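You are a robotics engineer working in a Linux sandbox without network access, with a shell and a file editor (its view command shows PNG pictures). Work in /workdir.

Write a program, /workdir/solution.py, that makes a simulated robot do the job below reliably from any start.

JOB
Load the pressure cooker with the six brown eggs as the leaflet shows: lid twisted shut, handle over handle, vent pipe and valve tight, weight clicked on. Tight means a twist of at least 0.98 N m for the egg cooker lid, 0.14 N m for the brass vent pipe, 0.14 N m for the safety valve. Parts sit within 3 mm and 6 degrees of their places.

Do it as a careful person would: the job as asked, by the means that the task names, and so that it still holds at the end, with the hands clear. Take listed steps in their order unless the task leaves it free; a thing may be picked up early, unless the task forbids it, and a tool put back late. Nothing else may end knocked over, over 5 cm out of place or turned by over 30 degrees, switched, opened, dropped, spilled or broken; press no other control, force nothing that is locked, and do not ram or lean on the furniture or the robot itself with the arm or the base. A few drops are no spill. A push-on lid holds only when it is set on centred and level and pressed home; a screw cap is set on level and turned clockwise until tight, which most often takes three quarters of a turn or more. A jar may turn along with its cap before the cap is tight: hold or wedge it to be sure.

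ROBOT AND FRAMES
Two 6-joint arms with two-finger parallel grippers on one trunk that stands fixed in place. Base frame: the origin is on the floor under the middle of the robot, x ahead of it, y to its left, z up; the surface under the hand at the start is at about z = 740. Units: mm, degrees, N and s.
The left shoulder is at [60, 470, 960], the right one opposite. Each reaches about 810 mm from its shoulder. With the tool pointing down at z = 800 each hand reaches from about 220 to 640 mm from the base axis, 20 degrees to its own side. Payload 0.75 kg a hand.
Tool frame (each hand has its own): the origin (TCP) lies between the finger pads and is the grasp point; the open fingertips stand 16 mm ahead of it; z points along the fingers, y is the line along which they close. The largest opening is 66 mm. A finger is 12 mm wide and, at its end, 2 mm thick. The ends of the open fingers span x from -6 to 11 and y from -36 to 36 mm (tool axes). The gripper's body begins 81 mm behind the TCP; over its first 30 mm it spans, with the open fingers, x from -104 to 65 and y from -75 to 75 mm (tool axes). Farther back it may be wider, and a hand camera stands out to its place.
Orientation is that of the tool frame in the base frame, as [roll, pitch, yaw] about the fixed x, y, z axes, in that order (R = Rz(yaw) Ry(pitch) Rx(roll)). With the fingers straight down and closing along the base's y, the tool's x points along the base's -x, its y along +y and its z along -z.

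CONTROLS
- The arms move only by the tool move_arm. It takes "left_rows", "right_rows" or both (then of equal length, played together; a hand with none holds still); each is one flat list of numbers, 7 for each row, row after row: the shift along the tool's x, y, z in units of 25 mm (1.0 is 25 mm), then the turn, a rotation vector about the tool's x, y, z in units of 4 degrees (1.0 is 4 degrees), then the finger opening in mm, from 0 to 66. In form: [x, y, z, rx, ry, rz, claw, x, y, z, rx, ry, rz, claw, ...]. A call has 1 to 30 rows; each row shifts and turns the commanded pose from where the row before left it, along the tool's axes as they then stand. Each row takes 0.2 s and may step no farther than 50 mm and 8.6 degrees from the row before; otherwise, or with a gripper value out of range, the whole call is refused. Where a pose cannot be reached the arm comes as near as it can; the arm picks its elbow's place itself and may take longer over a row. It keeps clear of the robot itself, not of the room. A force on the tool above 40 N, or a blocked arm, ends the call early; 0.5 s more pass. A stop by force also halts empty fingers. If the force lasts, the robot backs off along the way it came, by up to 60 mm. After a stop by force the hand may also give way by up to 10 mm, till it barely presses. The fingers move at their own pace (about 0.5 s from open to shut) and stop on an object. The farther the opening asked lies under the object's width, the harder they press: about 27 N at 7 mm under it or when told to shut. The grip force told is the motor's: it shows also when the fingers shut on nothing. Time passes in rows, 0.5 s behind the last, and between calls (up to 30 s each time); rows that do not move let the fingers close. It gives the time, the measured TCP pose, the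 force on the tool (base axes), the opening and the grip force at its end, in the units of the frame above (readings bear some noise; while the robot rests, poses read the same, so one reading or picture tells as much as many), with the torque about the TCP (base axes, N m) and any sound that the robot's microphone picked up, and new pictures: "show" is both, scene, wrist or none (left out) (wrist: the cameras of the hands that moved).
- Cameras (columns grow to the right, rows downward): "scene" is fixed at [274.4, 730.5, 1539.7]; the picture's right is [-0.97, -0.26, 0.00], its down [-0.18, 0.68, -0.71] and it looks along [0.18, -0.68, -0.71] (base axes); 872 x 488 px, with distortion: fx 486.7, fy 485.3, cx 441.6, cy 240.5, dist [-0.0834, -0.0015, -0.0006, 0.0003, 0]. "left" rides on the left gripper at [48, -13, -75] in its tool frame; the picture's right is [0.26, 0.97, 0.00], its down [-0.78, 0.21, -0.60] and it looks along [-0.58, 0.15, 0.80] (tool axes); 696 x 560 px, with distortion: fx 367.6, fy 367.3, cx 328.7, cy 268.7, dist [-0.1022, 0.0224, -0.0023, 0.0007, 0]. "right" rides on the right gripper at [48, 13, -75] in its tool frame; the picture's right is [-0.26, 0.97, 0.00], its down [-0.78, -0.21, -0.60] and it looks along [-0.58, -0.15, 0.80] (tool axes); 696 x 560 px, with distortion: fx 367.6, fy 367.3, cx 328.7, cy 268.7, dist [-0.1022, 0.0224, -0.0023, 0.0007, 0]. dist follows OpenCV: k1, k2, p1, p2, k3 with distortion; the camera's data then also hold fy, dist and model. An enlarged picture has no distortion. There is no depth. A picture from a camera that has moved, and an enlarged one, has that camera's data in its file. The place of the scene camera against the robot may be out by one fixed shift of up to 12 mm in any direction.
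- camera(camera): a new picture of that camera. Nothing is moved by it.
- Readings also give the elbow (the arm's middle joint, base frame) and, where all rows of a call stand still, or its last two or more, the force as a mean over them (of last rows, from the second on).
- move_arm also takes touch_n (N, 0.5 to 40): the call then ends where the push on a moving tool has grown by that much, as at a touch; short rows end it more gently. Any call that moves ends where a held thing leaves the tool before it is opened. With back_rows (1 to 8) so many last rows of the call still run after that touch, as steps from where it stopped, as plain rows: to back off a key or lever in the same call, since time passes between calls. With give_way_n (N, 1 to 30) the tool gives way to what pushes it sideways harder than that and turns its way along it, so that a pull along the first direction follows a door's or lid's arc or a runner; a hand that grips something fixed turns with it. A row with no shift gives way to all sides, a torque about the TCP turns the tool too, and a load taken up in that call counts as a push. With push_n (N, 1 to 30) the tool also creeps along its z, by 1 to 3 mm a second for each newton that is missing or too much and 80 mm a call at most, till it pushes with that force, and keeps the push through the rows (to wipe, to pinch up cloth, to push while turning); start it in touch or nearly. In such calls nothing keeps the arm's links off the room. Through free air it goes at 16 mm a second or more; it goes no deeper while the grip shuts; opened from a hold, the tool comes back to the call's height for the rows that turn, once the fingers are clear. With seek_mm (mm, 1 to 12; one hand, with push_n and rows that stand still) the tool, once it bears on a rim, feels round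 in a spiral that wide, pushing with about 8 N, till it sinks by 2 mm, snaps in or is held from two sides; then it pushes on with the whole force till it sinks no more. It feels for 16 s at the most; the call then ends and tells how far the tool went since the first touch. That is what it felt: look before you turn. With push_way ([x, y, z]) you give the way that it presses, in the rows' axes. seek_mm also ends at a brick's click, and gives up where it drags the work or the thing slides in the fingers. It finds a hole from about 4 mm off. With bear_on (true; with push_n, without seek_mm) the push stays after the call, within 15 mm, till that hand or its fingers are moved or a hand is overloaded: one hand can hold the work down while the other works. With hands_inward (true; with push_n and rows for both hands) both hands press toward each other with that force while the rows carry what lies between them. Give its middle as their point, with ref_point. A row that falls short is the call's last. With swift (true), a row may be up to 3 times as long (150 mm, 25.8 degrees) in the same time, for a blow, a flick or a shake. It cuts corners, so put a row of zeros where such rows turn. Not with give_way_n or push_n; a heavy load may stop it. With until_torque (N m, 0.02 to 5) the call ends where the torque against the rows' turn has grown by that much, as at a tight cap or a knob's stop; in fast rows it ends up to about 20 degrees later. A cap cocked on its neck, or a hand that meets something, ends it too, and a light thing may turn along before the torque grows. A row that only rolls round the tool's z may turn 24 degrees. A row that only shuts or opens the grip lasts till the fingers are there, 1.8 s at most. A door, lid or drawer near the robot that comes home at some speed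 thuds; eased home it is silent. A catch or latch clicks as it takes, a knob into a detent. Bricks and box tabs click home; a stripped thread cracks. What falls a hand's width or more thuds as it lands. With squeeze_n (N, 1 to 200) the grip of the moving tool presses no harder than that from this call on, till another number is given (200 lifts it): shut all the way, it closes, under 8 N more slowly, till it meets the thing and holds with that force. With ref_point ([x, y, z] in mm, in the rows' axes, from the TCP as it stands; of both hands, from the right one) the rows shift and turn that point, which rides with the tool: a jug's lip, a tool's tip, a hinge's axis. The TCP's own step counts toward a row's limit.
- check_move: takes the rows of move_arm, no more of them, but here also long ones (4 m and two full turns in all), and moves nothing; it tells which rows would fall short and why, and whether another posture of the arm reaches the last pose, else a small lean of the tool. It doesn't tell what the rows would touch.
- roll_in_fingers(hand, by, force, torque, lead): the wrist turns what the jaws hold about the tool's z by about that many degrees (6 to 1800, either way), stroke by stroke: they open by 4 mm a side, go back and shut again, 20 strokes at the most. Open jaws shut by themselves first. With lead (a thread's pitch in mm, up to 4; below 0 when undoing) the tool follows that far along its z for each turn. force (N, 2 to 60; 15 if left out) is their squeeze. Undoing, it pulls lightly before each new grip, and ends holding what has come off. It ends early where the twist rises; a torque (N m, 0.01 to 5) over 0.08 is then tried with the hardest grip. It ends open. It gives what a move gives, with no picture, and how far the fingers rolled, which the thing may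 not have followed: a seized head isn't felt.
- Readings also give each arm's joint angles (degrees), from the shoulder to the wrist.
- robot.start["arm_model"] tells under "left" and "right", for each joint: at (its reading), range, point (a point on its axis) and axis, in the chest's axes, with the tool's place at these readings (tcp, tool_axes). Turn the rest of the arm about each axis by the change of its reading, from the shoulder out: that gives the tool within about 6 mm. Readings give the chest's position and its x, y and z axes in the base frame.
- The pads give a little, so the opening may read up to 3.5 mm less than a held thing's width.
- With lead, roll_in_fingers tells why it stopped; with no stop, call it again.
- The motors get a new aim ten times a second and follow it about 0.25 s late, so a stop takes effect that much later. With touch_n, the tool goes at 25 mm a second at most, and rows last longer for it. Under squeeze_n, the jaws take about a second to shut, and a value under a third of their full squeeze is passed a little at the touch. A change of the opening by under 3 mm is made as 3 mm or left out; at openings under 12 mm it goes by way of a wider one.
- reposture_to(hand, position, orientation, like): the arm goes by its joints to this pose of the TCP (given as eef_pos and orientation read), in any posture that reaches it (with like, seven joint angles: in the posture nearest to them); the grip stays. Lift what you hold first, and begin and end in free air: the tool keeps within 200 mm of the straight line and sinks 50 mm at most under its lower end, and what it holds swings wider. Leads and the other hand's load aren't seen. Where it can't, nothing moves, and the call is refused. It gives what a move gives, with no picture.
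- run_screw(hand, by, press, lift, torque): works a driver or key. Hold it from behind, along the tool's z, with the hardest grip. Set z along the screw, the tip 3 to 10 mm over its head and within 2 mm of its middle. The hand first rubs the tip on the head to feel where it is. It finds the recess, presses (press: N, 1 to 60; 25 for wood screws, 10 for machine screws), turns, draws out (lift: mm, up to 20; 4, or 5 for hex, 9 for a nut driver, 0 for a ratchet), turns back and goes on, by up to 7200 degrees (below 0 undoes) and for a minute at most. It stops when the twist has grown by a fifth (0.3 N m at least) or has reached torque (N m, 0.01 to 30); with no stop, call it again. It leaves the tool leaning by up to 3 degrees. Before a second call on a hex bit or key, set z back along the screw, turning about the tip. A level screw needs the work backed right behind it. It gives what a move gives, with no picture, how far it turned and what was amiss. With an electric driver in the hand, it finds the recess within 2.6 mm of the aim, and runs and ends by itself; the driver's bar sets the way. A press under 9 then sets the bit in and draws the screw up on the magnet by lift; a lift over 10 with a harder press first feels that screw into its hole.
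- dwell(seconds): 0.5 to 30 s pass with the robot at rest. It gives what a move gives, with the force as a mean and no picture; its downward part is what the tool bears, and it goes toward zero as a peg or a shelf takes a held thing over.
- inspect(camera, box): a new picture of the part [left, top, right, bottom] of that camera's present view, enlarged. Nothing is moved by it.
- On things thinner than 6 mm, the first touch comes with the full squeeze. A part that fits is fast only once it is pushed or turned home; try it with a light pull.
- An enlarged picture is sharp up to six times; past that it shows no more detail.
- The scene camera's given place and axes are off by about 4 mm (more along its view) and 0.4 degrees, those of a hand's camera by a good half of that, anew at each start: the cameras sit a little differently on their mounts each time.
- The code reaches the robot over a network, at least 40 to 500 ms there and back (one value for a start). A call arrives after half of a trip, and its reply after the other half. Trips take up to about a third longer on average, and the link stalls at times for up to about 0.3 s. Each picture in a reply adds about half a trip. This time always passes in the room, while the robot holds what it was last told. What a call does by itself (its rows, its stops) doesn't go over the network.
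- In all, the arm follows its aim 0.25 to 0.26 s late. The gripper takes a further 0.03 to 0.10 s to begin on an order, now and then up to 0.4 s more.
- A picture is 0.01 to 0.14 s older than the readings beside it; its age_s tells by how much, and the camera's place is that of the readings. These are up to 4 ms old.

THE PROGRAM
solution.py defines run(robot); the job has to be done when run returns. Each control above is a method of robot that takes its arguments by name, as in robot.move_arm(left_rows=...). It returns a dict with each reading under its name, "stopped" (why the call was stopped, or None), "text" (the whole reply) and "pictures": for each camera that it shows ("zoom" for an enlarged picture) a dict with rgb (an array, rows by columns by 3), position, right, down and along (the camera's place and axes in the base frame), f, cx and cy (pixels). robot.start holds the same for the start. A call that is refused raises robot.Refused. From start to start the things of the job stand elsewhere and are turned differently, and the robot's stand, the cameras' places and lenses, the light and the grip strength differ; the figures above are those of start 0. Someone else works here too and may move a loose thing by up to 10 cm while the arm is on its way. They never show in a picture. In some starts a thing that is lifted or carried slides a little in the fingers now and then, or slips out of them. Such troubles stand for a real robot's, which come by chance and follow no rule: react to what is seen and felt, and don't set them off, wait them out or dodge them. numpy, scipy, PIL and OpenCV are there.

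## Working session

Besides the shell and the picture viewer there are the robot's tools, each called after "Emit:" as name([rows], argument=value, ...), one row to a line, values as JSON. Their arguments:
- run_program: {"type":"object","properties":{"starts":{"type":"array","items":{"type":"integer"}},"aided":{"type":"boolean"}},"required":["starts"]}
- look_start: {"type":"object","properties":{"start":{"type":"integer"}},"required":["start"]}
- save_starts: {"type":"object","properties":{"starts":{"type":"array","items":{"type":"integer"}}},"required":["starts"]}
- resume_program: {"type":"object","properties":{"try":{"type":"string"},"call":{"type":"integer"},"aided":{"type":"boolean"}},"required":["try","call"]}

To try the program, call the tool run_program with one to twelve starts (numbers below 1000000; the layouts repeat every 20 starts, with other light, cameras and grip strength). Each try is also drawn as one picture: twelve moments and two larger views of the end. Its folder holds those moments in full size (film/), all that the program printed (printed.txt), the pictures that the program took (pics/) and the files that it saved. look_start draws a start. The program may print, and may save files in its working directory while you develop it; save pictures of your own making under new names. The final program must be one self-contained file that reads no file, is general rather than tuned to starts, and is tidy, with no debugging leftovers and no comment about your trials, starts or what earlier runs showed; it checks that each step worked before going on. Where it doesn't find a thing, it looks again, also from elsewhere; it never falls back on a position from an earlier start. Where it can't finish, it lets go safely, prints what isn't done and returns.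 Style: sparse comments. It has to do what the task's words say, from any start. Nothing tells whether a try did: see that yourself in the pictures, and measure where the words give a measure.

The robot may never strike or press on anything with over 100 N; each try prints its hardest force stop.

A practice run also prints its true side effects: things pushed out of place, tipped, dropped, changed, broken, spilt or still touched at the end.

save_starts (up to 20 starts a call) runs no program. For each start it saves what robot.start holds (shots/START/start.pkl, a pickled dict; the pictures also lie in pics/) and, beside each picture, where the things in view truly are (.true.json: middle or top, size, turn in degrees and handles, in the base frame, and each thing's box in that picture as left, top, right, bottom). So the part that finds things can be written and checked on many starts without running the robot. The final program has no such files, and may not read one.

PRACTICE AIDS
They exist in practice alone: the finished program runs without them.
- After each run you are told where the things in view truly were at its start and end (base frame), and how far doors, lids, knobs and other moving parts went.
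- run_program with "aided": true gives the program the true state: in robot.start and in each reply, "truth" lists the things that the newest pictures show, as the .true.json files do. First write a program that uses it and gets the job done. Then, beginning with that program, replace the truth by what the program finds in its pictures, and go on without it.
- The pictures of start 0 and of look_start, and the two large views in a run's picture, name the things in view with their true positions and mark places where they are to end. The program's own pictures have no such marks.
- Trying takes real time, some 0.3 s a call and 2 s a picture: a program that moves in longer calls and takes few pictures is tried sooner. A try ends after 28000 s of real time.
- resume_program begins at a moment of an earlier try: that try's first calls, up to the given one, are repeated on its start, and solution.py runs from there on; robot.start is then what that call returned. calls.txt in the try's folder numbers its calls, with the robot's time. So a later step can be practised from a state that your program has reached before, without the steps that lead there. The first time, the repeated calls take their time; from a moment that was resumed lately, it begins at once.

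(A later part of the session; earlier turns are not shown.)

```bash
cd /workdir; cat src/f_cell.py
```

```text
# ---------------------------------------------------------------- looking and handling

class Cell:
    """Both arms and the parts, with what every step needs: looking, reaching, gripping."""

    # x, y (towards the arm's own side), z, yaw and lean of the hand; the first four are always taken
    VIEWS = [(330, 290, 1060, 0, 0), (370, 150, 1050, -35, 8), (450, 250, 1020, -75, 10), (440, 230, 1020, 70, -10),
             (460, 280, 1050, 0, 0), (350, 400, 1030, 0, 0), (350, 160, 1030, 0, 0), (480, 400, 1030, -40, 0),
             (400, 330, 980, 30, -10), (380, 100, 1040, -60, 5)]

    def __init__(self, robot):
        self.robot, self.world = robot, World()
        world = self.world
        self.left, self.right = Arm(robot, 'left', world), Arm(robot, 'right', world)
        self.pot = Thing(world, 'pot', POT, period=360)
        self.lid = Thing(world, 'lid', LID, period=360, width=27.5, heft=3)
        self.rack = Thing(world, 'rack', RACK, period=60, width=21, heft=1.2)
        self.eggs = [Thing(world, 'egg', EGG, 33, tint=RED, width=42, squeeze=8, heft=0.6) for _ in range(6)]
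        self.pipe = Thing(world, 'vent pipe', PIPE, STAND_TOP, tint=YELLOW, width=22.5)
        self.valve = Thing(world, 'safety valve', VALVE, STAND_TOP, 60, RED, width=23.5)
        self.weight = Thing(world, 'weight', WEIGHT, tint=BLACK, width=27, heft=0.7)
        self.parts = [self.pot, self.lid, self.rack, *self.eggs, self.pipe, self.valve, self.weight]
        for part in (self.pipe, self.valve):
            part.stand = Thing(world, 'stand', STAND)
        self.view, self.lost = None, []

    # ------------------------------------------------------------ looking

    def look(self, arm):
        """Takes a picture and refines all that it shows. Returns the things seen."""
        self.view = arm.picture()
        things = sorted(self.world.present(), key=lambda thing: (not thing.carried, -thing.radius))
        for thing in things:
            thing.disturb(0.1 * thing.carried)
        return [thing for thing in things if thing.watched and self.world.track(arm, thing, self.view)]

    def sees(self, arm, thing=None):
        """Looks, and tells whether the thing or a large part in it shows. The hand's load has to."""
        for _ in range(2):
            seen = self.look(arm)
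            if not arm.load or arm.load in seen:
                return any(other is thing or other.holder is thing and other.radius > 50 for other in seen)
        raise Mishap(f'the {arm.load.name} does not sit well in the hand')

    def scan(self, arm, thing, around, reach, least=0.67):
        """Searches the last picture. For a small thing, the patches of its colour are enlarged."""
        if not thing.tint:
            return bool(self.world.search(arm, [thing], self.view, around, reach))
        camera, spots = arm.camera, []
        others = [other for other in self.world.present() if other is not thing and not other.carried]
        for ray in self.view.patches(thing.tint, 1.5 * thing.radius / norm(around - camera[:3, 3]))[:30]:
            line = apply(camera, np.arange(50, 700, 2)[:, None] * ray / norm(ray))
            heights = np.array([line[:, 2] - BOARD] + [other.distance(line) for other in others])
            hit = (heights.min(0) < 1).argmax()
            under, spot = heights[:, hit].argmin(), line[max(0, hit - int(thing.width / 4))]
            taken = under and others[under - 1] is not thing.stand and others[under - 1].radius < 50
            if hit and within_table(spot) and span(spot - around) < reach and not taken:
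                spots.append(spot)
        return any(self.world.tumbled(arm, thing, arm.enlargement(spot), spot, least) for spot in spots[:3])

    def view_from(self, arm, number):
        x, y, z, yaw, lean = self.VIEWS[number]
        self.travel(arm, down([x, y * arm.hand, z], yaw * arm.hand, lean))

    def survey(self):
        self.park(self.left)
        for arm, kinds in ((self.right, [[self.rack], [self.pot], self.eggs]),
                           (self.left, [[self.lid], [self.valve], [self.weight], [self.pipe]])):
            for number in range(len(self.VIEWS)):
                if number >= 4 and all(thing.base is not None for kind in kinds for thing in kind):
                    break
                self.view_from(arm, number)
                self.look(arm)
                for kind in kinds:
                    missing = [thing for thing in kind if thing.base is None]
                    if missing and not self.world.search(arm, missing, self.view, arm.place, 400) and number >= 3:
                        self.scan(arm, missing[0], np.r_[arm.place[:2], BOARD], 400)
            self.park(arm)
        missing = [part.name for part in self.parts if part.base is None]
        if missing:
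            raise Trouble('not found: ' + ', '.join(missing))
        self.eggs.sort(key=lambda egg: -span(egg.place - self.right.shoulder))
        for part in self.parts:
            part.home = self.footing(part)

    def find(self, arm, thing):
        """Looks at a thing. If it is not where it was, looks around for it and returns False."""
        before = thing.place
        if self.sees(arm, thing):
            return norm(thing.place - before) < 12
        if not self.scan(arm, thing, before, 135):
            self.hunt(arm, thing, before)
        return False

    def hunt(self, arm, thing, around):
        outward = bearing(around - arm.shoulder)
        for yaw, back in ((0, 50), (70, 50), (-70, 50), (0, 150), (140, 40), (-140, 40), (0, -40)):
            self.travel(arm, arm.near(down([*(around - back * heading(outward + yaw))[:2], 1010], outward + yaw)))
            if self.sees(arm, thing) or self.scan(arm, thing, around, 180):
                return
        for number in range(len(self.VIEWS)):
            self.view_from(arm, number)
            if self.sees(arm, thing) or self.scan(arm, thing, around, 400, 0.58):
                return
        raise Trouble(f'the {thing.name} cannot be found')

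    # ------------------------------------------------------------ getting there

    def travel(self, arm, pose, speed=40.0):
        """Goes up, over everything, and down to `pose`."""
        top = max([BOARD] + [thing.heights()[1] for thing in self.world.present() if not thing.carried])
        height = top + 20 - min((arm.bulk(arm.gap) @ end[2, :3]).min() for end in (arm.pose, pose))
        if span(pose[:3, 3] - arm.place) > 12 or norm(between(arm.pose, pose)[3:]) > 8:
            arm.rise(height - arm.place[2], 0.6 * speed)
            if pose[2, 3] < height:
                arm.go(arm.near(moved(pose, (height - pose[2, 3]) * UP)), speed)
        arm.go(pose, speed)

    def bring(self, arm, pose, target, speed):
        """Travels to `pose()`, which depends on the target's place, until the target is seen there."""
        for _ in range(4):
            self.travel(arm, arm.near(pose()), speed)
            if self.find(arm, target):
                return
        raise Mishap(f'the {target.name} does not stay in place')

    def park(self, arm):
        pose = down([260, 400 * arm.hand, 1060], 0)
        if norm(between(arm.pose, pose)) > 15:
            arm.rise(980 - arm.place[2])
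            arm.go(pose)

    def watch(self, arm, place, yaw, away=290, height=1020):
        """Brings a free hand to where its camera overlooks `place` along `yaw`."""
        arm.opening = 66.0
        self.travel(arm, arm.near(down([*(place - away * heading(yaw))[:2], height], yaw, 10)))

    def room(self, arm, pose, gap, thing, lift):
        """How far the hand stays from everything else on its way to `pose`; -inf if out of reach."""
        stops = [pose] + [standoff(pose, back) for back in (45, 85) if tilt(pose) > STEEP]
        if any(arm.posture(stop, 8) is None for stop in stops) or arm.posture(moved(pose, lift * UP), 4) is None:
            return -np.inf
        bulk = arm.bulk(gap)
        points = np.vstack([apply(stop, bulk) + rise * UP for stop in stops
                            for rise in (range(0, 121, 20) if stop is stops[-1] or arm.load else (0, 10))])
        rooms = [other.distance(points).min() for other in self.world.present()
                 if other not in (thing, thing.stand) and not other.carried]
        return min(apply(pose, bulk[bulk[:, 2] < -40])[:, 2].min() - BOARD, *rooms)

    def choose(self, arm, thing, grips, gap, lift):
        """The first of the grips (poses relative to the thing) that is in reach and has room."""
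        rooms = []
        for grip in grips:
            rooms.append(self.room(arm, self.footing(thing) @ grip, gap, thing, lift))
            if rooms[-1] > 6:
                break
        if max(rooms) < -2:
            raise Mishap(f'there is no way to take the {thing.name}')
        return grips[np.argmax(rooms)]

    def in_pot(self, thing):
        """Whether the thing is in the pot, or on or over it."""
        return span(thing.place - self.pot.place) < POT_MOUTH

    @staticmethod
    def footing(thing):
        """Level axes at the thing; for a fallen one at its waist, with x towards its top."""
        if thing.fallen:
            return flat(apply(thing.pose, thing.waist), bearing(thing.pose[:3, 2]) * (slant(thing.pose) < 160))
        return flat(thing.place, thing.yaw if thing.period else 0)

    # ------------------------------------------------------------ gripping

    def reach(self, arm, thing, grips, gap, lift):
        """Brings the open fingers round a thing, looking at it on the way down."""
        fallen = thing.fallen

        def hand(back):
            return standoff(self.footing(thing) @ grip, back)

        for _ in range(5):
            if thing.fallen != fallen:
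                break
            grip = self.choose(arm, thing, grips, gap, lift)
            arm.opening = 66.0
            self.travel(arm, arm.near(hand(85)))
            if not self.find(arm, thing) or thing.fallen != fallen:
                continue
            arm.opening = gap
            arm.go(hand(45), 20)
            if not self.find(arm, thing):
                continue
            if arm.lower(hand(0)) or arm.place[2] < hand(0)[2, 3] + 2.5:
                return hand(0)
            arm.rise(50)
            thing.disturb()
        raise Mishap(f'the hand does not get to the {thing.name}')

    def grasp(self, arm, thing, grips, width, lift):
        play = 8 if thing in self.eggs and self.in_pot(thing) else 16
        pose = self.reach(arm, thing, grips, min(66, width + play), lift)
        if thing in self.eggs:
            arm.settle(pose, 0.8)
        arm.shut(thing.squeeze)
        if abs(arm.gap - width) > 4:
            thing.disturb()
            if thing.tint and not thing.holder:
                self.lose(arm, thing)
            raise Mishap(f'the grip on the {thing.name} missed')

    def pick(self, arm, thing, grips, lift):
        self.grasp(arm, thing, grips, thing.width, lift)
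        if not (self.in_pot(thing) or thing.fallen):
            thing.home = self.footing(thing)
            if thing.stand:
                thing.stand.put(thing.home, 1.5, 0)
        thing.put(thing.pose, 1.5, 2, 1.5, 1.5, arm)
        arm.take(thing)
        self.note('gripped', thing)  # dev
        if tilt(arm.pose) > STEEP:
            arm.rise(12, 6)
            arm.go(arm.near(standoff(arm.pose, 70)), 12)
        else:
            arm.rise(lift, 12)
        self.sees(arm)
        self.note('lifted', thing)  # dev

    def release(self, arm, opening, onto=None, shift=1.5, turn=2.0, rise=1.5, lean=0.3):
        """Opens the hand on a thing that has been set down."""
        thing = arm.load
        thing.put(flat(thing.place, thing.yaw), shift, turn, rise, lean, onto)
        arm.unload()
        arm.fingers(opening, 3)

    # ------------------------------------------------------------ putting things right

    def lose(self, arm, thing):
        """Notes a thing that has to be looked for, somewhere under the place where it last was."""
        if thing.tint or span(thing.place - self.pot.place) > 40:
            thing.put(flat([*thing.place[:2], BOARD + thing.rest], thing.yaw), 4, 4, 2, 2)
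        else:
            seat = LID_SEAT if thing is self.lid else FLOOR
            thing.put(flat(self.pot.place + seat * UP, thing.yaw), 5, 4, 5, 3, self.pot)
        thing.shown = not thing.tint
        self.lost.append((arm, thing))

    def home(self, thing):
        return thing.stand.place if thing.stand in self.world.present() else thing.home[:3, 3]

    def set_home(self, arm):
        """Lowers the load upright onto the place it first came from."""
        thing = arm.load
        first = bearing(-(thing.home @ inverse(thing.local))[:3, 0])

        def hand(height, yaw):
            return arm.carrying(self.home(thing) + height * UP, yaw)

        for yaw in sorted(first + np.arange(-180, 180, 15), key=lambda yaw: abs(yaw - first)):
            if self.room(arm, hand(0, yaw), thing.width + 16, thing, 60) > 2:
                break
        else:
            raise Mishap(f'there is no room to put the {thing.name} back')
        self.travel(arm, arm.near(hand(55, yaw)), 20)
        for attempt in range(3):
            self.look(arm)
            arm.go(hand(28, yaw), 8)
            self.look(arm)
            self.note('over home', thing)  # dev
            if arm.lower(hand(13, yaw)):
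                arm.settle(hand(12, yaw))
                arm.lower(hand(0, yaw), 6, 3)
            self.note(f'home {thing.place - self.home(thing)}', thing)  # dev
            if not thing.stand or thing.place[2] < self.home(thing)[2] + STUD / 2:
                return

    def let_go(self, arm):
        if arm.load:
            self.lose(arm, arm.load)
            arm.unload()
        arm.relax()
        arm.fingers(min(66, max(arm.gap + 16, 36)), 3)
        arm.rise(min(60, 1000 - arm.place[2]), 10)
        arm.opening = 66.0

    def recover(self):
        """Leaves both hands empty and clear of the work."""
        for arm in (self.right, self.left):
            try:
                if arm.load and arm.holding:
                    self.set_home(arm)
            except Mishap:
                with suppress(Mishap):
                    arm.lower(moved(arm.pose, (BOARD - arm.load.heights()[0]) * UP))
            self.let_go(arm)
            self.park(arm)

    def retrieve(self):
        """Finds what got lost, and stands up what has fallen."""
        for _ in range(5):
            while self.lost:
                arm, thing = self.lost[-1]
                self.hunt(arm, thing, thing.place)
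                thing.shown = True
                self.lost.pop()
                self.note('found', thing)  # dev
                if not thing.fallen:
                    self.park(arm)
            for thing in self.parts:
                if thing.fallen:
                    self.stand_up(self.right if thing in self.eggs else self.left, thing)
                    break
            else:
                return
        raise Mishap('a part stays on its side')

    def stand_up(self, arm, thing):
        """Takes a fallen thing home upright, or else lays it on a clear place from where that can be done."""
        angle, footing = slant(thing.pose), self.footing(thing)

        def grip(lean, flip=0):
            return down([0, 0, 0], 180, lean) @ flat([0, 0, 0.17 * thing.width - 17.5], flip) @ frame([-3, 0, 0])

        def free(pose):
            return self.room(arm, pose, thing.width + 16, thing, 60) > 5

        leans = sorted(range(-45, 56, 5), key=lambda lean: abs(lean - min(angle / 2 + 5, 50)))
        takes = [(flat([0, 0, 0], turn), grip(lean, flip)) for flip in (0, 180) for lean in leans
                 for turn in range(0, 360, 360 if angle < 160 else 45)]
        takes = [(turn, held) for turn, held in takes if free(footing @ turn @ held)]
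        upright = [flat(self.home(thing) + thing.waist, yaw) @ frame(axes=rot([0, -angle, 0]))
                   for yaw in range(0, 360, 20)]
        for (turn, held), goal in product(takes, upright):
            if free(goal @ held):
                print('stand up', angle, tilt(held), tilt(goal @ held))  # dev
                self.pick(arm, thing, [turn @ held], 50)
                self.set_home(arm)
                return self.let_go(arm)
        vacant = (self.rack if arm is self.right else self.lid).home[:3, 3] + thing.width / 2 * UP
        for yaw, offset in product((0, 20, -20, 40, -40, 60, -60), sorted(grid(50, 50), key=norm)):
            lying = flat(vacant + offset, bearing(arm.shoulder - vacant) + yaw)
            if all(free(lying @ flat([0, 0, 0], play) @ grip(50)) for play in (-20, 20)):
                for turn, held in takes:
                    goal = lying @ frame(axes=rot([0, 90 - angle, 0])) @ held
                    if free(goal):
                        print('lay down', angle, tilt(held), tilt(goal), lying[:3, 3], yaw)  # dev
                        self.pick(arm, thing, [turn @ held], 50)
                        self.travel(arm, moved(goal, 30 * UP), 20)
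                        arm.lower(goal, 8, 4)
                        return self.let_go(arm)
        raise Trouble(f'the fallen {thing.name} cannot be taken')
```

```bash
cd /workdir; cat src/e_arm.py; cat dbg.py
```

```text
# ---------------------------------------------------------------- arms

class Arm:
    """Moves the true tool pose: allows for joint offsets, sag and the joints' dead band."""

    JOINTS = [0, 1, 3, 4, 5, 6]
    BAND = np.array([0.27, 0.85, 0.5, 0.17, 0.1, 0.34])
    WRIST_FRICTION = 0.09
    FLEX = np.array([1.0] * 3 + [0.2] * 3)
    NOISE = np.array([0.55] * 3 + [0.12] * 3)

    def __init__(self, robot, side, world):
        self.robot, self.side, self.world = robot, side, world
        start, model = robot.start, robot.start['arm_model'][side]
        chest = frame(start['chest position'], np.array(start['chest axes']).T)
        self.zero, self.limits, points, axes = (np.array(model[key], float)[self.JOINTS]
                                                for key in ('at', 'range', 'point', 'axis'))
        self.points = apply(chest, points)
        self.axes = axes @ chest[:3, :3].T / norm(axes, axis=1)[:, None]
        self.tool = chest @ frame(model['tcp'], Rotation.from_matrix(np.array(model['tool_axes']).T).as_matrix())
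        self.shoulder = self.points[1]
        self.hand = np.sign(self.shoulder[1])
        self.offset = world.add([1.2, 1.2, 1.2, 2.5, 1.5, 2.0])
        self.flex = world.add(self.FLEX)
        self.seat = world.add([2.2] * 3 + [0.3] * 3)
        self.reading, self.load, self.snapped = self.tool, None, False
        self.read(start)
        camera = start['pictures'][side]
        view = Rotation.from_matrix(np.array([camera['right'], camera['down'], camera['along']]).T).as_matrix()
        self.mount = inverse(self.reading) @ frame(camera['position'], view)
        self.focal, self.centre = camera['f'], np.array([camera['cx'], camera['cy']])
        self.size = np.array(camera['rgb'].shape[1::-1])
        self.jaws = Thing(world, 'fingers', [])
        self.jaws.put(self.pose, 0, 0, 0, 0, self)
        self.jaws.shown, self.opening = False, 66.0
        self.drift = np.r_[0, -0.5, 0, -0.5, 0, 0, self.BAND]
        self.drift_cover = np.diag(np.r_[np.full(6, 0.4), 0.25 * self.BAND] ** 2)
        self.command, self.slack, self.synced = self.reading, np.zeros(6), True
        self.drags = [4.0]
        world.arms.append(self)

    def forward(self, q):
        """Tool pose and Jacobian."""
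        chain, axes, points = np.eye(4), np.empty((6, 3)), np.empty((6, 3))
        for j in range(6):
            axes[j], points[j] = chain[:3, :3] @ self.axes[j], apply(chain, self.points[j])
            turn = rot(self.axes[j] * (q[j] - self.zero[j]))
            chain = chain @ frame(self.points[j] - turn @ self.points[j], turn)
        pose = chain @ self.tool
        return pose, np.vstack([np.radians(np.cross(axes, pose[:3, 3] - points)).T, axes.T])

    def solve(self, pose, q):
        for _ in range(30):
            reached, jacobian = self.forward(q)
            error = between(reached, pose)
            if np.abs(error).max() < 0.02:
                return q
            step = np.linalg.solve(jacobian.T @ jacobian + 1e-4 * np.eye(6), jacobian.T @ error)
            q = q + step * min(1, 25 / np.abs(step).max())
        return None

    def posture(self, pose, margin=0.0):
        """Joint readings that put the true tool at `pose` with the elbow up, or None."""
        wrist = apply(pose, [0, 0, -200]) - self.shoulder
        if not 200 < norm(wrist) < 600 - margin:
            return None
        pose = nudged(pose, -self.world.state[self.flex])
        outward = bearing(wrist)
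        seed = np.array([-self.hand * outward, 20, 90, 0, 70, self.hand * wrap(bearing(-pose[:3, 0]) - outward)])
        q = self.solve(pose, seed)
        if q is None:
            return None
        q = wrap(q - self.world.state[self.offset])
        inside = np.all((q > self.limits[:, 0] + 3) & (q < self.limits[:, 1] - 3))
        return q if inside and q[2] > 15 and q[4] > 15 and abs(q[3]) < 80 else None

    def read(self, reply):
        key = self.side + '_'
        axes = Rotation.from_euler('xyz', reply[key + 'orientation'], degrees=True).as_matrix()
        before, self.reading = self.reading, frame(reply[key + 'eef_pos'], axes)
        way = between(before, self.reading)
        self.world.reset(self.flex, self.FLEX, np.exp(-(norm(way[:3]) + 2 * norm(way[3:])) / 400))
        joints = np.array(reply[key + 'joint angles'], float)[self.JOINTS]
        refined = self.solve(self.reading, joints)
        self.q = joints if refined is None or np.abs(refined - joints).max() > 1 else refined
        self.gap, self.force = reply[key + 'finger_gap'], np.array(reply[key + 'force'])
        self.moment = np.array(reply[key + 'moment'])
        self.reply = reply  # dev
        self.snapped = self.snapped or 'snap' in reply['text'].partition('heard:')[2]

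    def linked(self):
        """True tool pose, and how it depends on the filter's state."""
        state = self.world.state
        pose, jacobian = self.forward(self.q + state[self.offset])
        link = np.zeros((6, len(state)))
        link[:, self.offset], link[:, self.flex] = jacobian, np.eye(6)
        return nudged(pose, state[self.flex]), link

    @property
    def pose(self):
        return self.linked()[0]

    @property
    def place(self):
        return self.pose[:3, 3]

    def camera_seat(self):
        return nudged(self.mount, self.world.state[self.seat])

    @property
    def camera(self):
        return self.pose @ self.camera_seat()

    def picture(self):
        """A new picture with the fingers masked. They also show how the camera sits."""
        picture = Picture(self.robot.camera(camera=self.side)['pictures'][self.side])
        if self.gap > 62 and not self.load:
            self.jaws.shape = [Wire(on_finger(edge, side, self.gap), closed=False)
                               for edge in FINGER_EDGES for side in (1, -1)]
            self.world.track(self, self.jaws, picture, 0.8)
        return self.masked(picture)

    def enlargement(self, place, pixels_per_mm=2.6):
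        seen = apply(inverse(self.camera), place)
        half = self.size / 2 * min(0.95, self.focal / seen[2] / pixels_per_mm)
        middle = np.clip(self.centre + self.focal * seen[:2] / seen[2], half, self.size - 1 - half)
        box = [int(v) for v in (*(middle - half), *(middle + half))]
        return self.masked(Picture(self.robot.inspect(camera=self.side, box=box)['pictures']['zoom']))

    def masked(self, picture):
        for piece in FINGER_BULK:
            for side in (1, -1):
                picture.block(apply(inverse(self.camera_seat()), on_finger(piece, side, self.gap)))
        return picture

    def learn(self, command, travel):
        """Updates sag and dead band from how far the joints stopped short of their command."""
        back = inverse(self.forward(self.q)[1])
        field = np.minimum(travel / 120 + 0.03, 3) * np.array([1.3] * 3 + [0.2] * 3) ** 2
        keep = np.r_[np.ones(6), np.full(6, np.exp(-travel / 600))]
        self.drift[6:] = self.BAND + keep[6:] * (self.drift[6:] - self.BAND)
        self.drift_cover *= np.outer(keep, keep)
        self.drift_cover[:6, :6] += back * field @ back.T
        self.drift_cover[6:, 6:] += np.diag((1 - keep[6:] ** 2) * (0.25 * self.BAND) ** 2)
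        link = np.hstack([np.eye(6), np.diag(self.slack)])
        noise = back * self.NOISE ** 2 @ back.T + np.diag((self.BAND * (np.abs(self.slack) < 1)) ** 2)
        gain = self.drift_cover @ link.T @ inverse(link @ self.drift_cover @ link.T + noise)
        self.drift += gain @ (command - self.q - link @ self.drift)
        self.drift_cover -= gain @ link @ self.drift_cover

    def loosen(self, degrees):
        self.drift_cover[:6, :6] += np.diag((degrees * np.array([0.2, 1, 1, 0.7, 0.7, 0.2])) ** 2)

    def aim(self, q):
        return q + self.drift[:6] + self.drift[6:] * self.slack

    def resync(self):
        """The robot has set its own aim: the next free move tells where that lies."""
        self.command, self.slack, self.synced = self.reading, np.zeros(6), False

    def send(self, poses, **options):
        """Plays commanded poses. True if the call ran through."""
        for first in range(0, len(poses), 30):
            rows, last = [], self.command
            for pose in poses[first:first + 30]:
                step = both(last[:3, :3].T) @ between(last, pose)
                rows += [*(step[:3] / 25), *(step[3:] / 4), self.opening]
                last = pose
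            reply = self.robot.move_arm(**{self.side + '_rows': [float(v) for v in rows]}, **options)
            self.command = last
            for arm in self.world.arms:
                arm.read(reply)
            stopped = reply['stopped'] or 'out of reach' in reply['text']
            if stopped:
                self.resync()
            for arm in self.world.arms:
                if arm.load and not arm.holding:
                    raise Mishap(f'the {arm.load.name} slipped out')
            if stopped:
                return False
        return True

    @property
    def holding(self):
        return self.gap > self.held_gap - 5

    @property
    def support(self):
        """Upward force on the hand beyond the friction of a descent."""
        return self.force[2] - np.percentile(self.drags[-9:], 70)

    def follow(self, path, touch=None, **options):
        """Takes the joints along `path`. With `touch`, False if that many newtons hold the hand up."""
        poses, last, start = [self.command], self.q, self.reading
        for q in path:
            self.slack = np.clip(self.slack + (q - last) / 0.12, -1, 1)
            pose, last = self.forward(self.aim(q))[0], q
            step = between(poses[-1], pose)
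            parts = int(max(norm(step[:3]) / 48, norm(step[3:]) / 8.3)) + 1
            poses += [nudged(poses[-1], step * k / parts) for k in range(1, parts)] + [pose]
        through = self.send(poses[1:], **options)
        if not through and touch is None:
            raise Mishap(f'the {self.side} arm was stopped on its way')
        end = self.forward(last)[0]
        way, self.lag = between(start, end), between(self.reading, end)
        if touch is None and self.force @ self.lag[:3] < -250:
            self.relax()
            raise Mishap(f'the {self.side} arm has met something')
        free = through and (touch is None or self.support < touch)
        if free and self.synced:
            self.learn(self.aim(last), norm(way[:3]) + 2 * norm(way[3:]))
            if way[2] < -2 * span(way) - 3 and (touch is None or self.support < 1):
                self.drags.append(self.force[2])
        elif free and touch is None:
            self.command, self.synced = self.forward(self.aim(self.q))[0], True
            self.loosen(0.2)
        return free

    def go(self, pose, speed=40.0, **options):
        """Moves the true tool in a straight line to `pose`, `speed` mm a row at most."""
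        goal = self.posture(pose)
        if goal is None:
            raise Mishap(f'the {self.side} hand cannot reach {pose[:3, 3].round()}')
        start, end = self.forward(self.q)[0], self.forward(goal)[0]
        via = [self.forward(self.q + (goal - self.q) * t)[0] for t in np.linspace(0, 1, 5)]
        turn = sum(norm(between(a, b)[3:]) for a, b in zip(via, via[1:]))
        count = int(1.25 * max(norm(end[:3, 3] - start[:3, 3]) / speed, turn / min(7.5, speed / 3))) + 1
        path = []
        for t in np.arange(1, count + 1) / count:
            t -= 0.04 * np.sin(2 * np.pi * t)
            q = self.q + (goal - self.q) * t
            on_line = self.solve(frame(start[:3, 3] * (1 - t) + end[:3, 3] * t, self.forward(q)[0][:3, :3]), q)
            path.append(q if on_line is None else on_line)
        return self.follow(path, **options)

    def haul(self, poses):
        """Goes through `poses` against the drag of what the hand pushes along."""
        path = [self.posture(pose) for pose in poses]
        if any(q is None for q in path):
            raise Mishap(f'the {self.side} hand cannot follow that path')
        self.follow(path, touch=-np.inf)

    def near(self, pose):
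        """`pose`, drawn towards the shoulder as far as it takes to reach it."""
        for _ in range(20):
            if self.posture(pose, 4) is not None:
                break
            pose = moved(pose, 8 * heading(bearing(self.shoulder - pose[:3, 3])))
        return pose

    def rise(self, height, speed=20.0):
        if height > 0:
            self.go(self.near(moved(self.pose, height * UP)), speed)

    def lower(self, pose, beyond=0.0, step=8.0, touch=3.0):
        """Comes straight down to `pose`, or `beyond` it, in short steps. False where it meets something."""
        height = self.place[2] - pose[2, 3]
        ups = np.linspace(height, -beyond, int(max(height + beyond, 0) / step) + 2)[1:]
        for count, up in enumerate([*ups, *[-beyond] * 3]):
            if count >= len(ups) and self.lag[2] > -2:
                break
            if not self.go(moved(pose, up * UP), 5, touch=touch):
                return False
        return True

    def settle(self, pose, tolerance=1.0):
        """Corrects until the tool stands at `pose`."""
        for _ in range(5):
            error = between(self.pose, pose)
            if span(error) < tolerance and abs(error[2]) < 1.5 * tolerance:
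                return
            self.go(pose, 5)

    def relax(self):
        """Takes the strain off the joints, so that the hand stays put when it lets go."""
        if self.synced:
            self.slack = np.zeros(6)
            self.send([self.forward(self.aim(self.q))[0]])

    def strain(self, rise):
        """Aims so much higher while something may hold the hand. Returns how far it went."""
        before = self.place[2]
        self.go(moved(self.pose, rise * UP), touch=-np.inf)
        return self.place[2] - before

    def press(self, force):
        self.send([self.command] * 12, push_n=force)
        self.resync()

    def roll(self, angle, step=23.0, **options):
        """Turns the wrist alone, clockwise as the hand looks. False if the turn was stopped."""
        rows = int(abs(angle) / step) + 1
        self.slack[5] = -np.sign(angle)
        return self.send([self.command @ flat([0, 0, 0], angle * (k + 1) / rows) for k in range(rows)], **options)

    def wrench(self, angle):
        """Rolls on a little. Returns the torque that it takes."""
        self.slack[5] = -1
        self.send([self.command @ flat([0, 0, 0], angle)] * 5)
        return -self.moment @ self.pose[:3, 2] - self.WRIST_FRICTION

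    def carrying(self, place, yaw):
        """The tool pose, with its -x along `yaw`, that holds the load upright at `place`."""
        grip = inverse(self.load.local)
        return flat(place, yaw - bearing(-grip[:3, 0])) @ grip

    def bulk(self, gap):
        """Points all over the hand and its load, in tool axes."""
        load = [apply(self.load.local, solid.points[::3] * [part, part, 1])
                for solid in self.load.solids for part in np.linspace(0.5, 1, 6)] if self.load else []
        return np.vstack([hand_points(gap), *load])

    def take(self, thing):
        self.load, self.held_gap, self.empty_drags = thing, self.gap, self.drags
        self.drags = [np.median(self.drags[-9:]) - thing.burden]
        self.loosen(0.2 * thing.burden)

    def unload(self):
        self.loosen(0.2 * self.load.burden)
        self.load, self.drags = None, self.empty_drags

    def fingers(self, opening, rows=1, **options):
        self.opening = float(opening)
        self.send([self.command] * rows, **options)

    def shut(self, squeeze):
        self.fingers(0, squeeze_n=squeeze)
        for _ in range(4):
            before = self.gap
            self.fingers(0, 2)
            if abs(self.gap - before) < 0.4:
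                break
"""development hooks: logging, drawing, checkpoints"""
import sys, os, io, time, pickle, numpy as np, cv2
sys.path.insert(0,'/workdir')
import core
from core import *
np.set_printoptions(suppress=True,precision=1,linewidth=220)
SHAPES=['POT','RACK','LID','EGG','PIPE','VALVE','WEIGHT','STAND']
class D: notes=True; jl=[]; n=0; calls=0; im=None; cell=None; verbose=True; robot=None; truth={}; draw=True; save=True; out='.'; lines=[]
class Pk(pickle.Pickler):
    def persistent_id(s,o):
        if isinstance(o,(Spy,Fake)): return ('robot',)
        if isinstance(o,Picture): return ('none',)
        if isinstance(o,list):
            for n in SHAPES:
                if o is getattr(core,n): return ('shape',n)
        if isinstance(o,Solid):
            for n in SHAPES:
                for i,p in enumerate(getattr(core,n)):
                    if o is p: return ('piece',n,i)
class Un(pickle.Unpickler):
    def persistent_load(s,p):
        if p[0]=='robot': return D.robot
        if p[0]=='none': return None
        return getattr(core,p[1]) if p[0]=='shape' else getattr(core,p[1])[min(p[2],len(getattr(core,p[1]))-1)]
def dump(o,f):
    with open(f,'wb') as h: Pk(h).dump(o)
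def load(f):
    with open(f,'rb') as h: return Un(h).load()
def true_pose(t):
    n=t['name']; c=np.array(t['centre'],float); a=t['yaw']+270; z=t['foot_top_z'][0]
    if 'pot' in n: return 'pot',np.r_[(c-48.5*heading(a))[:2],z],a
    if 'lid' in n: return 'lid',np.r_[(c-58.5*heading(a))[:2],z],a
    if 'rack' in n: return 'rack',np.r_[c[:2],z],t['yaw']
    if 'egg' in n: return 'egg',c,0
    if 'pipe' in n: return 'vent pipe',np.r_[c[:2],z+8],t['yaw']
    if 'valve' in n: return 'safety valve',np.r_[c[:2],z+8],t['yaw']
    if 'weight' in n: return 'weight',np.r_[c[:2],z],0
    return None,None,None
class Fake:
    def __init__(s,reply): s.reply=reply
    def camera(s,**k): return s.reply
class Spy:
    def __init__(s,robot): s.r=robot; s.start=robot.start; s.Refused=robot.Refused
    def __getattr__(s,name):
        f=getattr(s.r,name)
        def call(**k):
            r=f(**k); D.calls+=1
            extra=[l for l in r.get('text','').split('\n') if l and not l.startswith(('left_','right_','chest','clock','stops so far')) and 'joints allow a turn' not in l]
            if name!='camera' and (extra or r.get('stopped')): print(f'   [{D.calls}] {name}',{a:b for a,b in k.items() if 'rows' not in a},'|',r.get('stopped'),'|',' / '.join(extra)[:400])
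            if name=='camera' and k['camera']!='scene':
                flush(); D.n+=1; D.last=r
                if D.save: dump((D.cell,k['camera'],r),f'look{D.n:03d}.pkl')
                print(f'  look {D.n} [{D.calls}] {k["camera"]} at',getattr(D.cell,k['camera']).place)
            if name=='inspect' and D.cell.view is not None and 'Arm.enlargement' in str(sys._getframe(1).f_code.co_qualname):
                flush(); D.n+=1; dump((D.cell,k['camera'],r),f'look{D.n:03d}.pkl'); print(f'  look {D.n} [{D.calls}] zoom {k}')
            if 'truth' in r: D.truth=r['truth']
            return r
        return call
def flush():
    if D.im is not None: cv2.imwrite(f'{D.out}/look{D.n:03d}.jpg',D.im,[1,88])
    D.im=None
    if D.lines and D.verbose: print('     '+'; '.join(D.lines))
    D.lines=[]
def report(w,kind,arm,thing,pic,fit,ok):
    if D.im is None and D.draw: D.im=cv2.resize(pic.rgb[:,:,::-1],None,fx=1.5,fy=1.5,interpolation=cv2.INTER_CUBIC)
    if not fit.count or thing.name=='fingers' and ok and fit.surprise<1: return
    seen,match=fit_last[id(fit)] if id(fit) in fit_last else w.last
    px=(pic.pixels(seen)+.5)*1.5-.5
    if D.draw and (ok or kind=='track'):
        for p,m in zip(px,match): cv2.circle(D.im,tuple(np.rint(p*4).astype(int)),5,((0,255,0) if m else (255,0,0)) if ok else (0,0,255),-1,cv2.LINE_AA,2)
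        cv2.putText(D.im,f'{thing.name[:5]} {fit.share:.2f}/{fit.surprise:.0f}',tuple(np.clip(px.mean(0),10,1100).astype(int)),0,.45,(255,255,0) if ok else (0,0,255),1,cv2.LINE_AA)
    st=w.state; w.state=fit.state; p=thing.local if thing.carried else thing.pose; w.state=st
    txt=f'{"" if kind=="track" else "S:"}{"" if ok else "NO "}{thing.name} {fit.share:.2f}/{fit.surprise:.0f}/{fit.count}'
    if thing.name!='fingers' and (not thing.name.startswith('egg') or kind!='track' or thing.carried): txt+=f' {p[:3,3]}'+(f' {bearing(p[:3,0])%thing.period:.1f}' if thing.period else '')+(f' t{tilt(p):.1f}' if tilt(p)>.6 else '')
    if kind=='tumbled': txt+=f' axis {p[:3,2].round(2).tolist()} merits {sorted([round(float(m),2) for m,_ in w.fitted])[::-1][:5]}'
    if ok or kind!='search' or fit.share>.35: D.lines.append(txt)
fit_last={}
_fit=World.fit
def fit(w,*a,**k):
    r=_fit(w,*a,**k)
    if len(fit_last)>50: 
        for key in list(fit_last)[:30]: del fit_last[key]
    if r.count: fit_last[id(r)]=w.last
    return r
World.fit=fit; World.report=report
def status(c,truth=None):
    flush()
    T=[true_pose(t) for t in (truth or [])]
    for t in c.world.present():
        line=f'   {t.name:13s}{t.place} yaw {t.yaw%(t.period or 360):.1f} tilt {tilt(t.pose):.1f}'
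        m=[(norm(p-t.place),p,a) for n,p,a in T if n and t.name.startswith(n)]
        if m: _,p,a=min(m,key=lambda x:x[0]); line+=f'  err {t.place-p}'+(f' {wrap(t.yaw-a,t.period):.1f}' if t.period else '')
        print(line)
    for a in(c.left,c.right): print('  ',a.side,'off',c.world.state[a.offset].round(2).tolist(),'sd',np.sqrt(np.diag(c.world.cover)[a.offset]).round(2).tolist(),'seat',c.world.state[a.seat])
_follow=Arm.follow
def follow(a,path,touch=None,**k):
    flush(); q0=a.q.copy(); d0=a.drift.copy()
    try: return _follow(a,path,touch,**k)
    finally:
        cmd=a.solve(a.command,a.q)
        if cmd is not None:
            D.jl.append(dict(n=D.calls,side=a.side,q0=q0,q=a.q.copy(),path=np.array(path),cmd=cmd,slack=a.slack.copy(),drift=d0,F=a.force,M=a.moment,load=a.load and a.load.name,touch=touch,J=a.forward(a.q)[1]))
        print(f'   [{D.calls}] {a.side[0]} n{len(path)} at {a.place} lag {getattr(a,"lag",0)} F {a.force} M {a.moment.round(2).tolist()} gap {a.gap}'+('' if touch is None else f' supp {a.support:.1f}'))
Arm.follow=follow
_fingers=Arm.fingers
def fingers(a,o,*r,**k):
    flush(); _fingers(a,o,*r,**k); print(f'   [{D.calls}] {a.side[0]} fingers {o} {k} gap {a.gap} force {a.reply[a.side+"_gripper_force"]} at {a.place}')
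Arm.fingers=fingers
OUT=sys.stdout
def say(*a): print(*a); print(*a,file=OUT)
def truth(c,names=None):
    r=D.robot.camera(camera='scene'); flush()
    for t in r.get('truth',[]):
        n,p,a=true_pose(t)
        if n and (not names or n in names): print('   TRUTH',n,p,a%360,'tilt',t['tilt'],t['foot_top_z'],{k:v for k,v in t.items() if k not in('name','centre','size','yaw','tilt','foot_top_z','box')})
def note(c,tag,thing):
    flush(); line=f'   NOTE {tag}: {thing.name} est {thing.place} yaw {thing.yaw%360:.1f} tilt {tilt(thing.pose):.1f} {np.degrees(thing.pose[:2,2])}'
    if D.truth and D.notes:
        r=D.robot.camera(camera='scene'); T=[(norm(p-thing.place),p,a,t) for t in r['truth'] for n,p,a in [true_pose(t)] if n and thing.name.startswith(n)]
        if T: _,p,a,t=min(T,key=lambda x:x[0]); line+=f' | true {p} yaw {a%360:.0f} tilt {t["tilt"]} z {t["foot_top_z"]} '+str({k:v for k,v in t.items() if k not in('name','centre','size','yaw','tilt','foot_top_z','box')} or '')
    print(line)
Cell.note=note
def main(robot,f,cls,resume=None):
    import contextlib,traceback
    global OUT; OUT=sys.stdout
    with open('log.txt','w') as h, contextlib.redirect_stdout(h):
        t=time.time()
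        try: f(begin(robot,cls,resume))
        except Exception: flush(); say(traceback.format_exc()[-700:])
        pickle.dump(D.jl,open('jl.pkl','wb')); D.jl=[]
        flush(); say(f'calls {D.calls} looks {D.n} cpu {time.process_time():.0f} wall {time.time()-t:.0f}')
def begin(robot,cls=None,resume=None):
    D.robot=Spy(robot); D.truth=robot.start.get('truth'); D.n=0; D.calls=0; D.im=None; D.lines=[]
    if resume and 'look' in resume: D.cell=load(resume)[0]; D.n=int(resume[-7:-4])
    elif resume: D.cell,D.calls,D.n=load(resume)
    else: D.cell=cls(D.robot)
    return D.cell
def check(name):
    flush(); dump((D.cell,D.calls,D.n),f'ck_{name}.pkl'); print(f'== checkpoint {name} call {D.calls}')
def zoom(c,arm,place,half,name):
    r=D.robot.r.camera(camera=arm.side)['pictures'][arm.side] if not hasattr(D,'cam'+arm.side) else getattr(D,'cam'+arm.side)
    if not hasattr(D,'cam'+arm.side): D.calls+=1; setattr(D,'cam'+arm.side,r)
    p=apply(inverse(arm.camera),place); K=np.array([[r['f'],0,r['cx']],[0,r['fy'],r['cy']],[0,0,1]])
    u,v=cv2.projectPoints(p[None],np.zeros(3),np.zeros(3),K,np.array(r['dist'],float))[0].ravel(); h=half*r['f']/p[2]
    box=[int(max(0,u-h)),int(max(0,v-h)),int(min(695,u+h)),int(min(559,v+h))]
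    z=D.robot.inspect(camera=arm.side,box=box); pic=z['pictures']['zoom']
    cv2.imwrite(f'zoom_{name}.png',pic['rgb'][:,:,::-1]); dump((c,arm.side,z),f'zoom_{name}.pkl')
_roll=Arm.roll
def roll(a,deg,*r,**k):
    flush(); q=a.q[5]; ok=_roll(a,deg,*r,**k); cmd=a.solve(a.command,a.q)
    print(f'   [{D.calls}] roll {deg:.0f} {r} {k} ok {ok} turned {q-a.q[5]:.1f} q5 {a.q[5]:.1f} lag5 {cmd[5]-a.q[5]:.2f} M {a.moment.round(2).tolist()} F {a.force} gap {a.gap} grip {a.reply[a.side+"_gripper_force"]} at {a.place} t {a.reply["clock"]}')
    return ok
Arm.roll=roll

def mark(c,steps):
    c.done+=1; check(f'{c.done:02d}'); say(f'step {c.done} done at t={c.left.reply["clock"]:.0f}/{c.right.reply["clock"]:.0f} attempt {c.attempt}') if c.attempt or not steps else None
Job.mark=mark; Job.done=0; Job.upto=None
def loud(*a,**k):
    flush(); print(*a,**k)
    if sys.stdout is not OUT: print(f'[{D.calls}]',*a,**k,file=OUT)
core.print=loud
def upgrade(c):
    c.world.arms=[c.left,c.right]; c.world.__dict__.setdefault("dice",np.random.default_rng(0))
    for t in c.world.things:
        if t.name in("pot","lid","rack"): t.solids=[p for p in t.shape if isinstance(p,Solid)]
    return c
_load=load
def load(f):
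    o=_load(f); upgrade(o[0] if isinstance(o,tuple) else o); return o
```

```bash
cd /workdir; awk '/NOTE checked: pot/{f=1} f' runs/043_start49/log.txt | cut -c1-230 | head -50
```

```text
   NOTE checked: pot est [ 441.7 -110.9  751.5] yaw 224.9 tilt 0.1 [-0.1  0.1] | true [ 446.3 -113.7  752. ] yaw 225 tilt 0 z [752.0, 852.0] 
   [402] r n6 at [454.2 -56.8 886.6] lag [ 1.4  1.4  3.8  0.2 -0.4  0.5] F [11.9 11.2  0. ] M [-0.08, -0.02, 0.06] gap 66.0
   [403] r n1 at [455.  -56.9 881.2] lag [ 0.5  1.5  2.6  0.3 -0.3  0.2] F [-0.9 -0.2  2.1] M [-0.01, 0.1, -0.09] gap 66.0
  look 70 [404] right at [455.  -56.9 881.2]
     pot 0.84/2/288 [ 441.7 -110.9  751.5] 224.9; rack 0.78/2/118 [ 441.1 -110.   755.5] 14.6; egg 0.87/1/55; egg 0.94/4/90; egg 0.89/2/78; egg 0.86/2/70; egg 0.86/1/64; egg 0.90/2/61
   [405] r n3 at [456.4 -56.8 845.7] lag [-1.   1.2 -2.  -0.2  0.1  0.3] F [1.4 1.5 2.3] M [-0.08, 0.02, -0.08] gap 51.6
  look 71 [406] right at [456.4 -56.8 845.7]
     pot 0.88/5/281 [ 441.8 -110.8  751.5] 224.9; rack 0.82/4/129 [ 441.3 -109.8  755.4] 14.6; egg 0.86/2/37; egg 0.91/1/90; egg 0.85/1/62; egg 0.83/1/47; egg 0.70/0/51; egg 0.82/1/34
   [407] r n3 at [455.9 -55.5 837.9] lag [-0.4  0.  -0.2  0.2 -0.  -0.2] F [-7.6 -9.7  0.7] M [-0.06, 0.07, -0.04] gap 51.6 supp -2.2
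   [408] r n3 at [456.1 -54.8 829.7] lag [-0.6 -0.7  0.2  0.1  0.  -0.2] F [1.1 1.8 2.4] M [-0.06, 0.06, 0.06] gap 51.6 supp -0.5
   [409] r n2 at [454.9 -55.7 820.7] lag [0.6 0.2 1.3 0.  0.1 0.1] F [1.9 2.2 2.6] M [-0.09, -0.02, 0.11] gap 51.6 supp -0.3
   [410] r n2 at [453.7 -56.4 812.8] lag [ 1.8  0.9  1.5  0.3 -0.3  0. ] F [-7.  -6.4  1.4] M [-0.11, 0.0, -0.04] gap 51.6 supp -1.3
   [411] r n2 at [454.8 -55.1 807.9] lag [ 0.8 -0.3 -1.4  0.  -0.  -0.1] F [-3.9 -3.7  2.2] M [-0.13, 0.03, -0.07] gap 51.6 supp -0.5
   [412] r n3 at [456.8 -54.3 806.4] lag [-1.3 -1.2 -7.9 -0.3  0.3 -0.1] F [-0.5 -0.4 10.5] M [0.24, -0.76, -0.27] gap 50.8 supp 7.8
   [413] r n4 at [458.3 -55.2 854.7] lag [-1.4  0.9  1.7  0.3 -0.1  0.3] F [-0.8 -1.1 -3.9] M [0.08, 0.01, 0.09] gap 51.6
   [414] r n1 at [457.2 -55.6 884.3] lag [-1.7  0.1 -0.7 -0.1  0.1  0.1] F [ 0.2 -0.2 -4.6] M [0.04, -0.07, 0.07] gap 65.6
  look 72 [415] right at [457.2 -55.6 884.3]
     pot 0.86/0/288 [ 441.9 -110.4  751.5] 224.9; rack 0.82/0/117 [ 441.5 -109.2  755.6] 14.9; egg 0.87/1/63; egg 0.91/2/90; egg 0.89/2/79; egg 0.82/2/71; egg 0.81/0/67; egg 0.90/1/62
   [416] r n3 at [456.3 -56.8 842.1] lag [-0.8  1.   0.4  0.1 -0.  -0.1] F [1.9 2.  3.3] M [-0.08, 0.03, -0.07] gap 50.8
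  look 73 [417] right at [456.3 -56.8 842.1]
     pot 0.88/4/280 [ 442.2 -110.4  751.5] 224.9; rack 0.78/4/114 [ 441.5 -109.6  755.1] 14.5; egg 0.84/3/37; egg 0.89/0/90; egg 0.77/1/55; egg 0.82/1/45; egg 0.74/0/48; egg 0.81/1/30
   [418] r n2 at [455.5 -56.1 834.6] lag [ 0.2  0.5 -0.8 -0.3  0.  -0.1] F [2.7 1.5 2.4] M [-0.1, 0.03, 0.1] gap 50.8 supp -0.3
   [419] r n3 at [454.9 -55.1 826.9] lag [ 0.8 -0.5 -0.3 -0.   0.2 -0.2] F [-1.8 -2.4  3.1] M [0.02, 0.07, 0.1] gap 50.8 supp 0.2
   [420] r n2 at [455.2 -54.9 819.6] lag [ 0.5 -0.7 -0.2 -0.   0.1  0. ] F [2.  1.3 2.5] M [-0.08, 0.0, 0.12] gap 50.8 supp -0.1
   [421] r n2 at [454.7 -55.4 811.1] lag [ 1.  -0.2  1.1  0.3 -0.2  0.2] F [0.  0.6 2.8] M [-0.08, 0.02, -0.07] gap 50.8 supp 0.1
   [422] r n2 at [455.8 -55.6 805.9] lag [-0.1  0.1 -0.9  0.  -0.1  0.2] F [1.3 1.  1.8] M [-0.12, 0.01, -0.11] gap 50.8 supp -0.9
   [423] r n3 at [457.6 -54.6 804.4] lag [-1.9 -0.9 -6.6 -0.5  0.4  0.2] F [ 0.  -0.1 11. ] M [0.19, -0.86, -0.32] gap 49.8 supp 8.3
   [424] r n4 at [456.8 -54.1 854.9] lag [ 0.9 -0.5 -0.4  0.  -0.3 -0.2] F [-0.6 -0.1 -5.2] M [0.0, -0.08, 0.11] gap 50.8
   [425] r n1 at [456.7 -55.8 882. ] lag [-0.9  0.2  0.8 -0.3  0.4  0.1] F [ 0.  -0.9 -4.7] M [0.11, 0.01, 0.04] gap 65.6
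  look 74 [426] right at [456.7 -55.8 882. ]
     pot 0.83/1/289 [ 442.7 -109.5  751.5] 225.3; rack 0.80/0/117 [ 442.  -108.7  755.5] 14.9; egg 0.86/1/58; egg 0.94/1/90; egg 0.88/1/79; egg 0.83/2/71; egg 0.85/0/65; egg 0.85/1/62
   [427] r n3 at [457.2 -55.3 842.1] lag [-1.2  0.  -0.6  0.   0.1  0.1] F [1.3 0.7 3.2] M [-0.07, 0.01, -0.05] gap 51.6
  look 75 [428] right at [457.2 -55.3 842.1]
     pot 0.86/2/282 [ 442.6 -109.7  751.5] 225.0; rack 0.78/2/105 [ 441.8 -109.   754.9] 14.5; egg 0.86/2/38; egg 0.85/0/90; egg 0.80/1/55; egg 0.84/0/39; egg 0.75/0/49; egg 0.81/1/30
   [429] r n2 at [455.7 -55.4 834.9] lag [ 0.3  0.2 -0.6  0.1 -0.  -0.2] F [1.7 1.9 3.2] M [-0.1, 0.01, -0.03] gap 51.6 supp 0.0
   [430] r n3 at [455.9 -54.6 827.3] lag [ 0.2 -0.6 -0.4 -0.1  0.   0.1] F [1.9 0.4 3. ] M [-0.04, 0.02, 0.06] gap 51.6 supp -0.2
   [431] r n2 at [455.6 -54.4 818.8] lag [ 0.4 -0.9  0.6 -0.2 -0.   0.1] F [1.  2.1 3. ] M [-0.1, 0.01, -0.08] gap 51.6 supp -0.1
   [432] r n2 at [454.6 -55.5 811.9] lag [ 1.5  0.2  0.  -0.2 -0.  -0.1] F [2.7 2.2 2.1] M [-0.09, 0.02, -0.09] gap 51.6 supp -1.0
   [433] r n2 at [455.3 -55.4 804.9] lag [ 0.7  0.2 -0.4  0.  -0.1 -0. ] F [ -8.9 -10.9   2.5] M [0.04, 0.13, -0.02] gap 51.6 supp -0.5
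   [434] r n2 at [457.9 -53.7 804.3] lag [-1.9 -1.5 -7.3 -0.5  0.5  0.1] F [-0.4 -1.2  7.4] M [0.28, -0.15, -0.03] gap 50.8 supp 4.4
   [435] r n4 at [458.1 -53.8 854.9] lag [-0.1  0.1 -0.6 -0.   0.1 -0.2] F [-1.2 -0.7 -4.7] M [0.06, 0.0, 0.07] gap 51.6
   [436] r n1 at [456.8 -54.7 882.2] lag [-0.8 -0.6 -0.1 -0.1  0.1  0.4] F [-0.7 -0.7 -3.7] M [0.08, 0.0, 0.06] gap 66.0
  look 76 [437] right at [456.8 -54.7 882.2]
     pot 0.80/1/288 [ 443.5 -108.8  751.5] 225.2; rack 0.78/0/117 [ 442.8 -108.   755.2] 16.0; egg 0.82/1/56; egg 0.94/1/90; egg 0.86/1/78; egg 0.86/2/72; egg 0.87/1/65; egg 0.90/1/61
   [438] r n3 at [455.  -56.4 838.7] lag [ 1.7  1.9  2.4  0.4 -0.6 -0.1] F [-6.1 -6.   0.3] M [0.03, -0.07, -0.08] gap 51.0
  look 77 [439] right at [455.  -56.4 838.7]
     pot 0.83/2/280 [ 443.3 -109.1  751.5] 225.0; rack 0.81/2/140 [ 442.5 -108.3  754.9] 14.7; egg 0.78/1/34; egg 0.90/1/90; egg 0.78/1/58; egg 0.86/0/50; egg 0.73/1/46; egg 0.82/1/27
   [440] r n2 at [458.8 -53.5 834.4] lag [-2.1 -1.2 -2.8 -0.3  0.4  0.1] F [2.4 2.  2.1] M [-0.02, 0.08, 0.07] gap 51.0 supp -0.9
   [441] r n3 at [457.4 -55.2 825.4] lag [-0.7  0.5 -0.8 -0.1  0.2  0.1] F [2.7 1.3 3.5] M [-0.08, 0.05, -0.08] gap 51.0 supp 0.4
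   [442] r n2 at [457.1 -55.  817.9] lag [-0.4  0.3 -0.2 -0.   0.2  0.1] F [1.  1.3 1.9] M [-0.08, 0.01, -0.01] gap 51.0 supp -1.2
```

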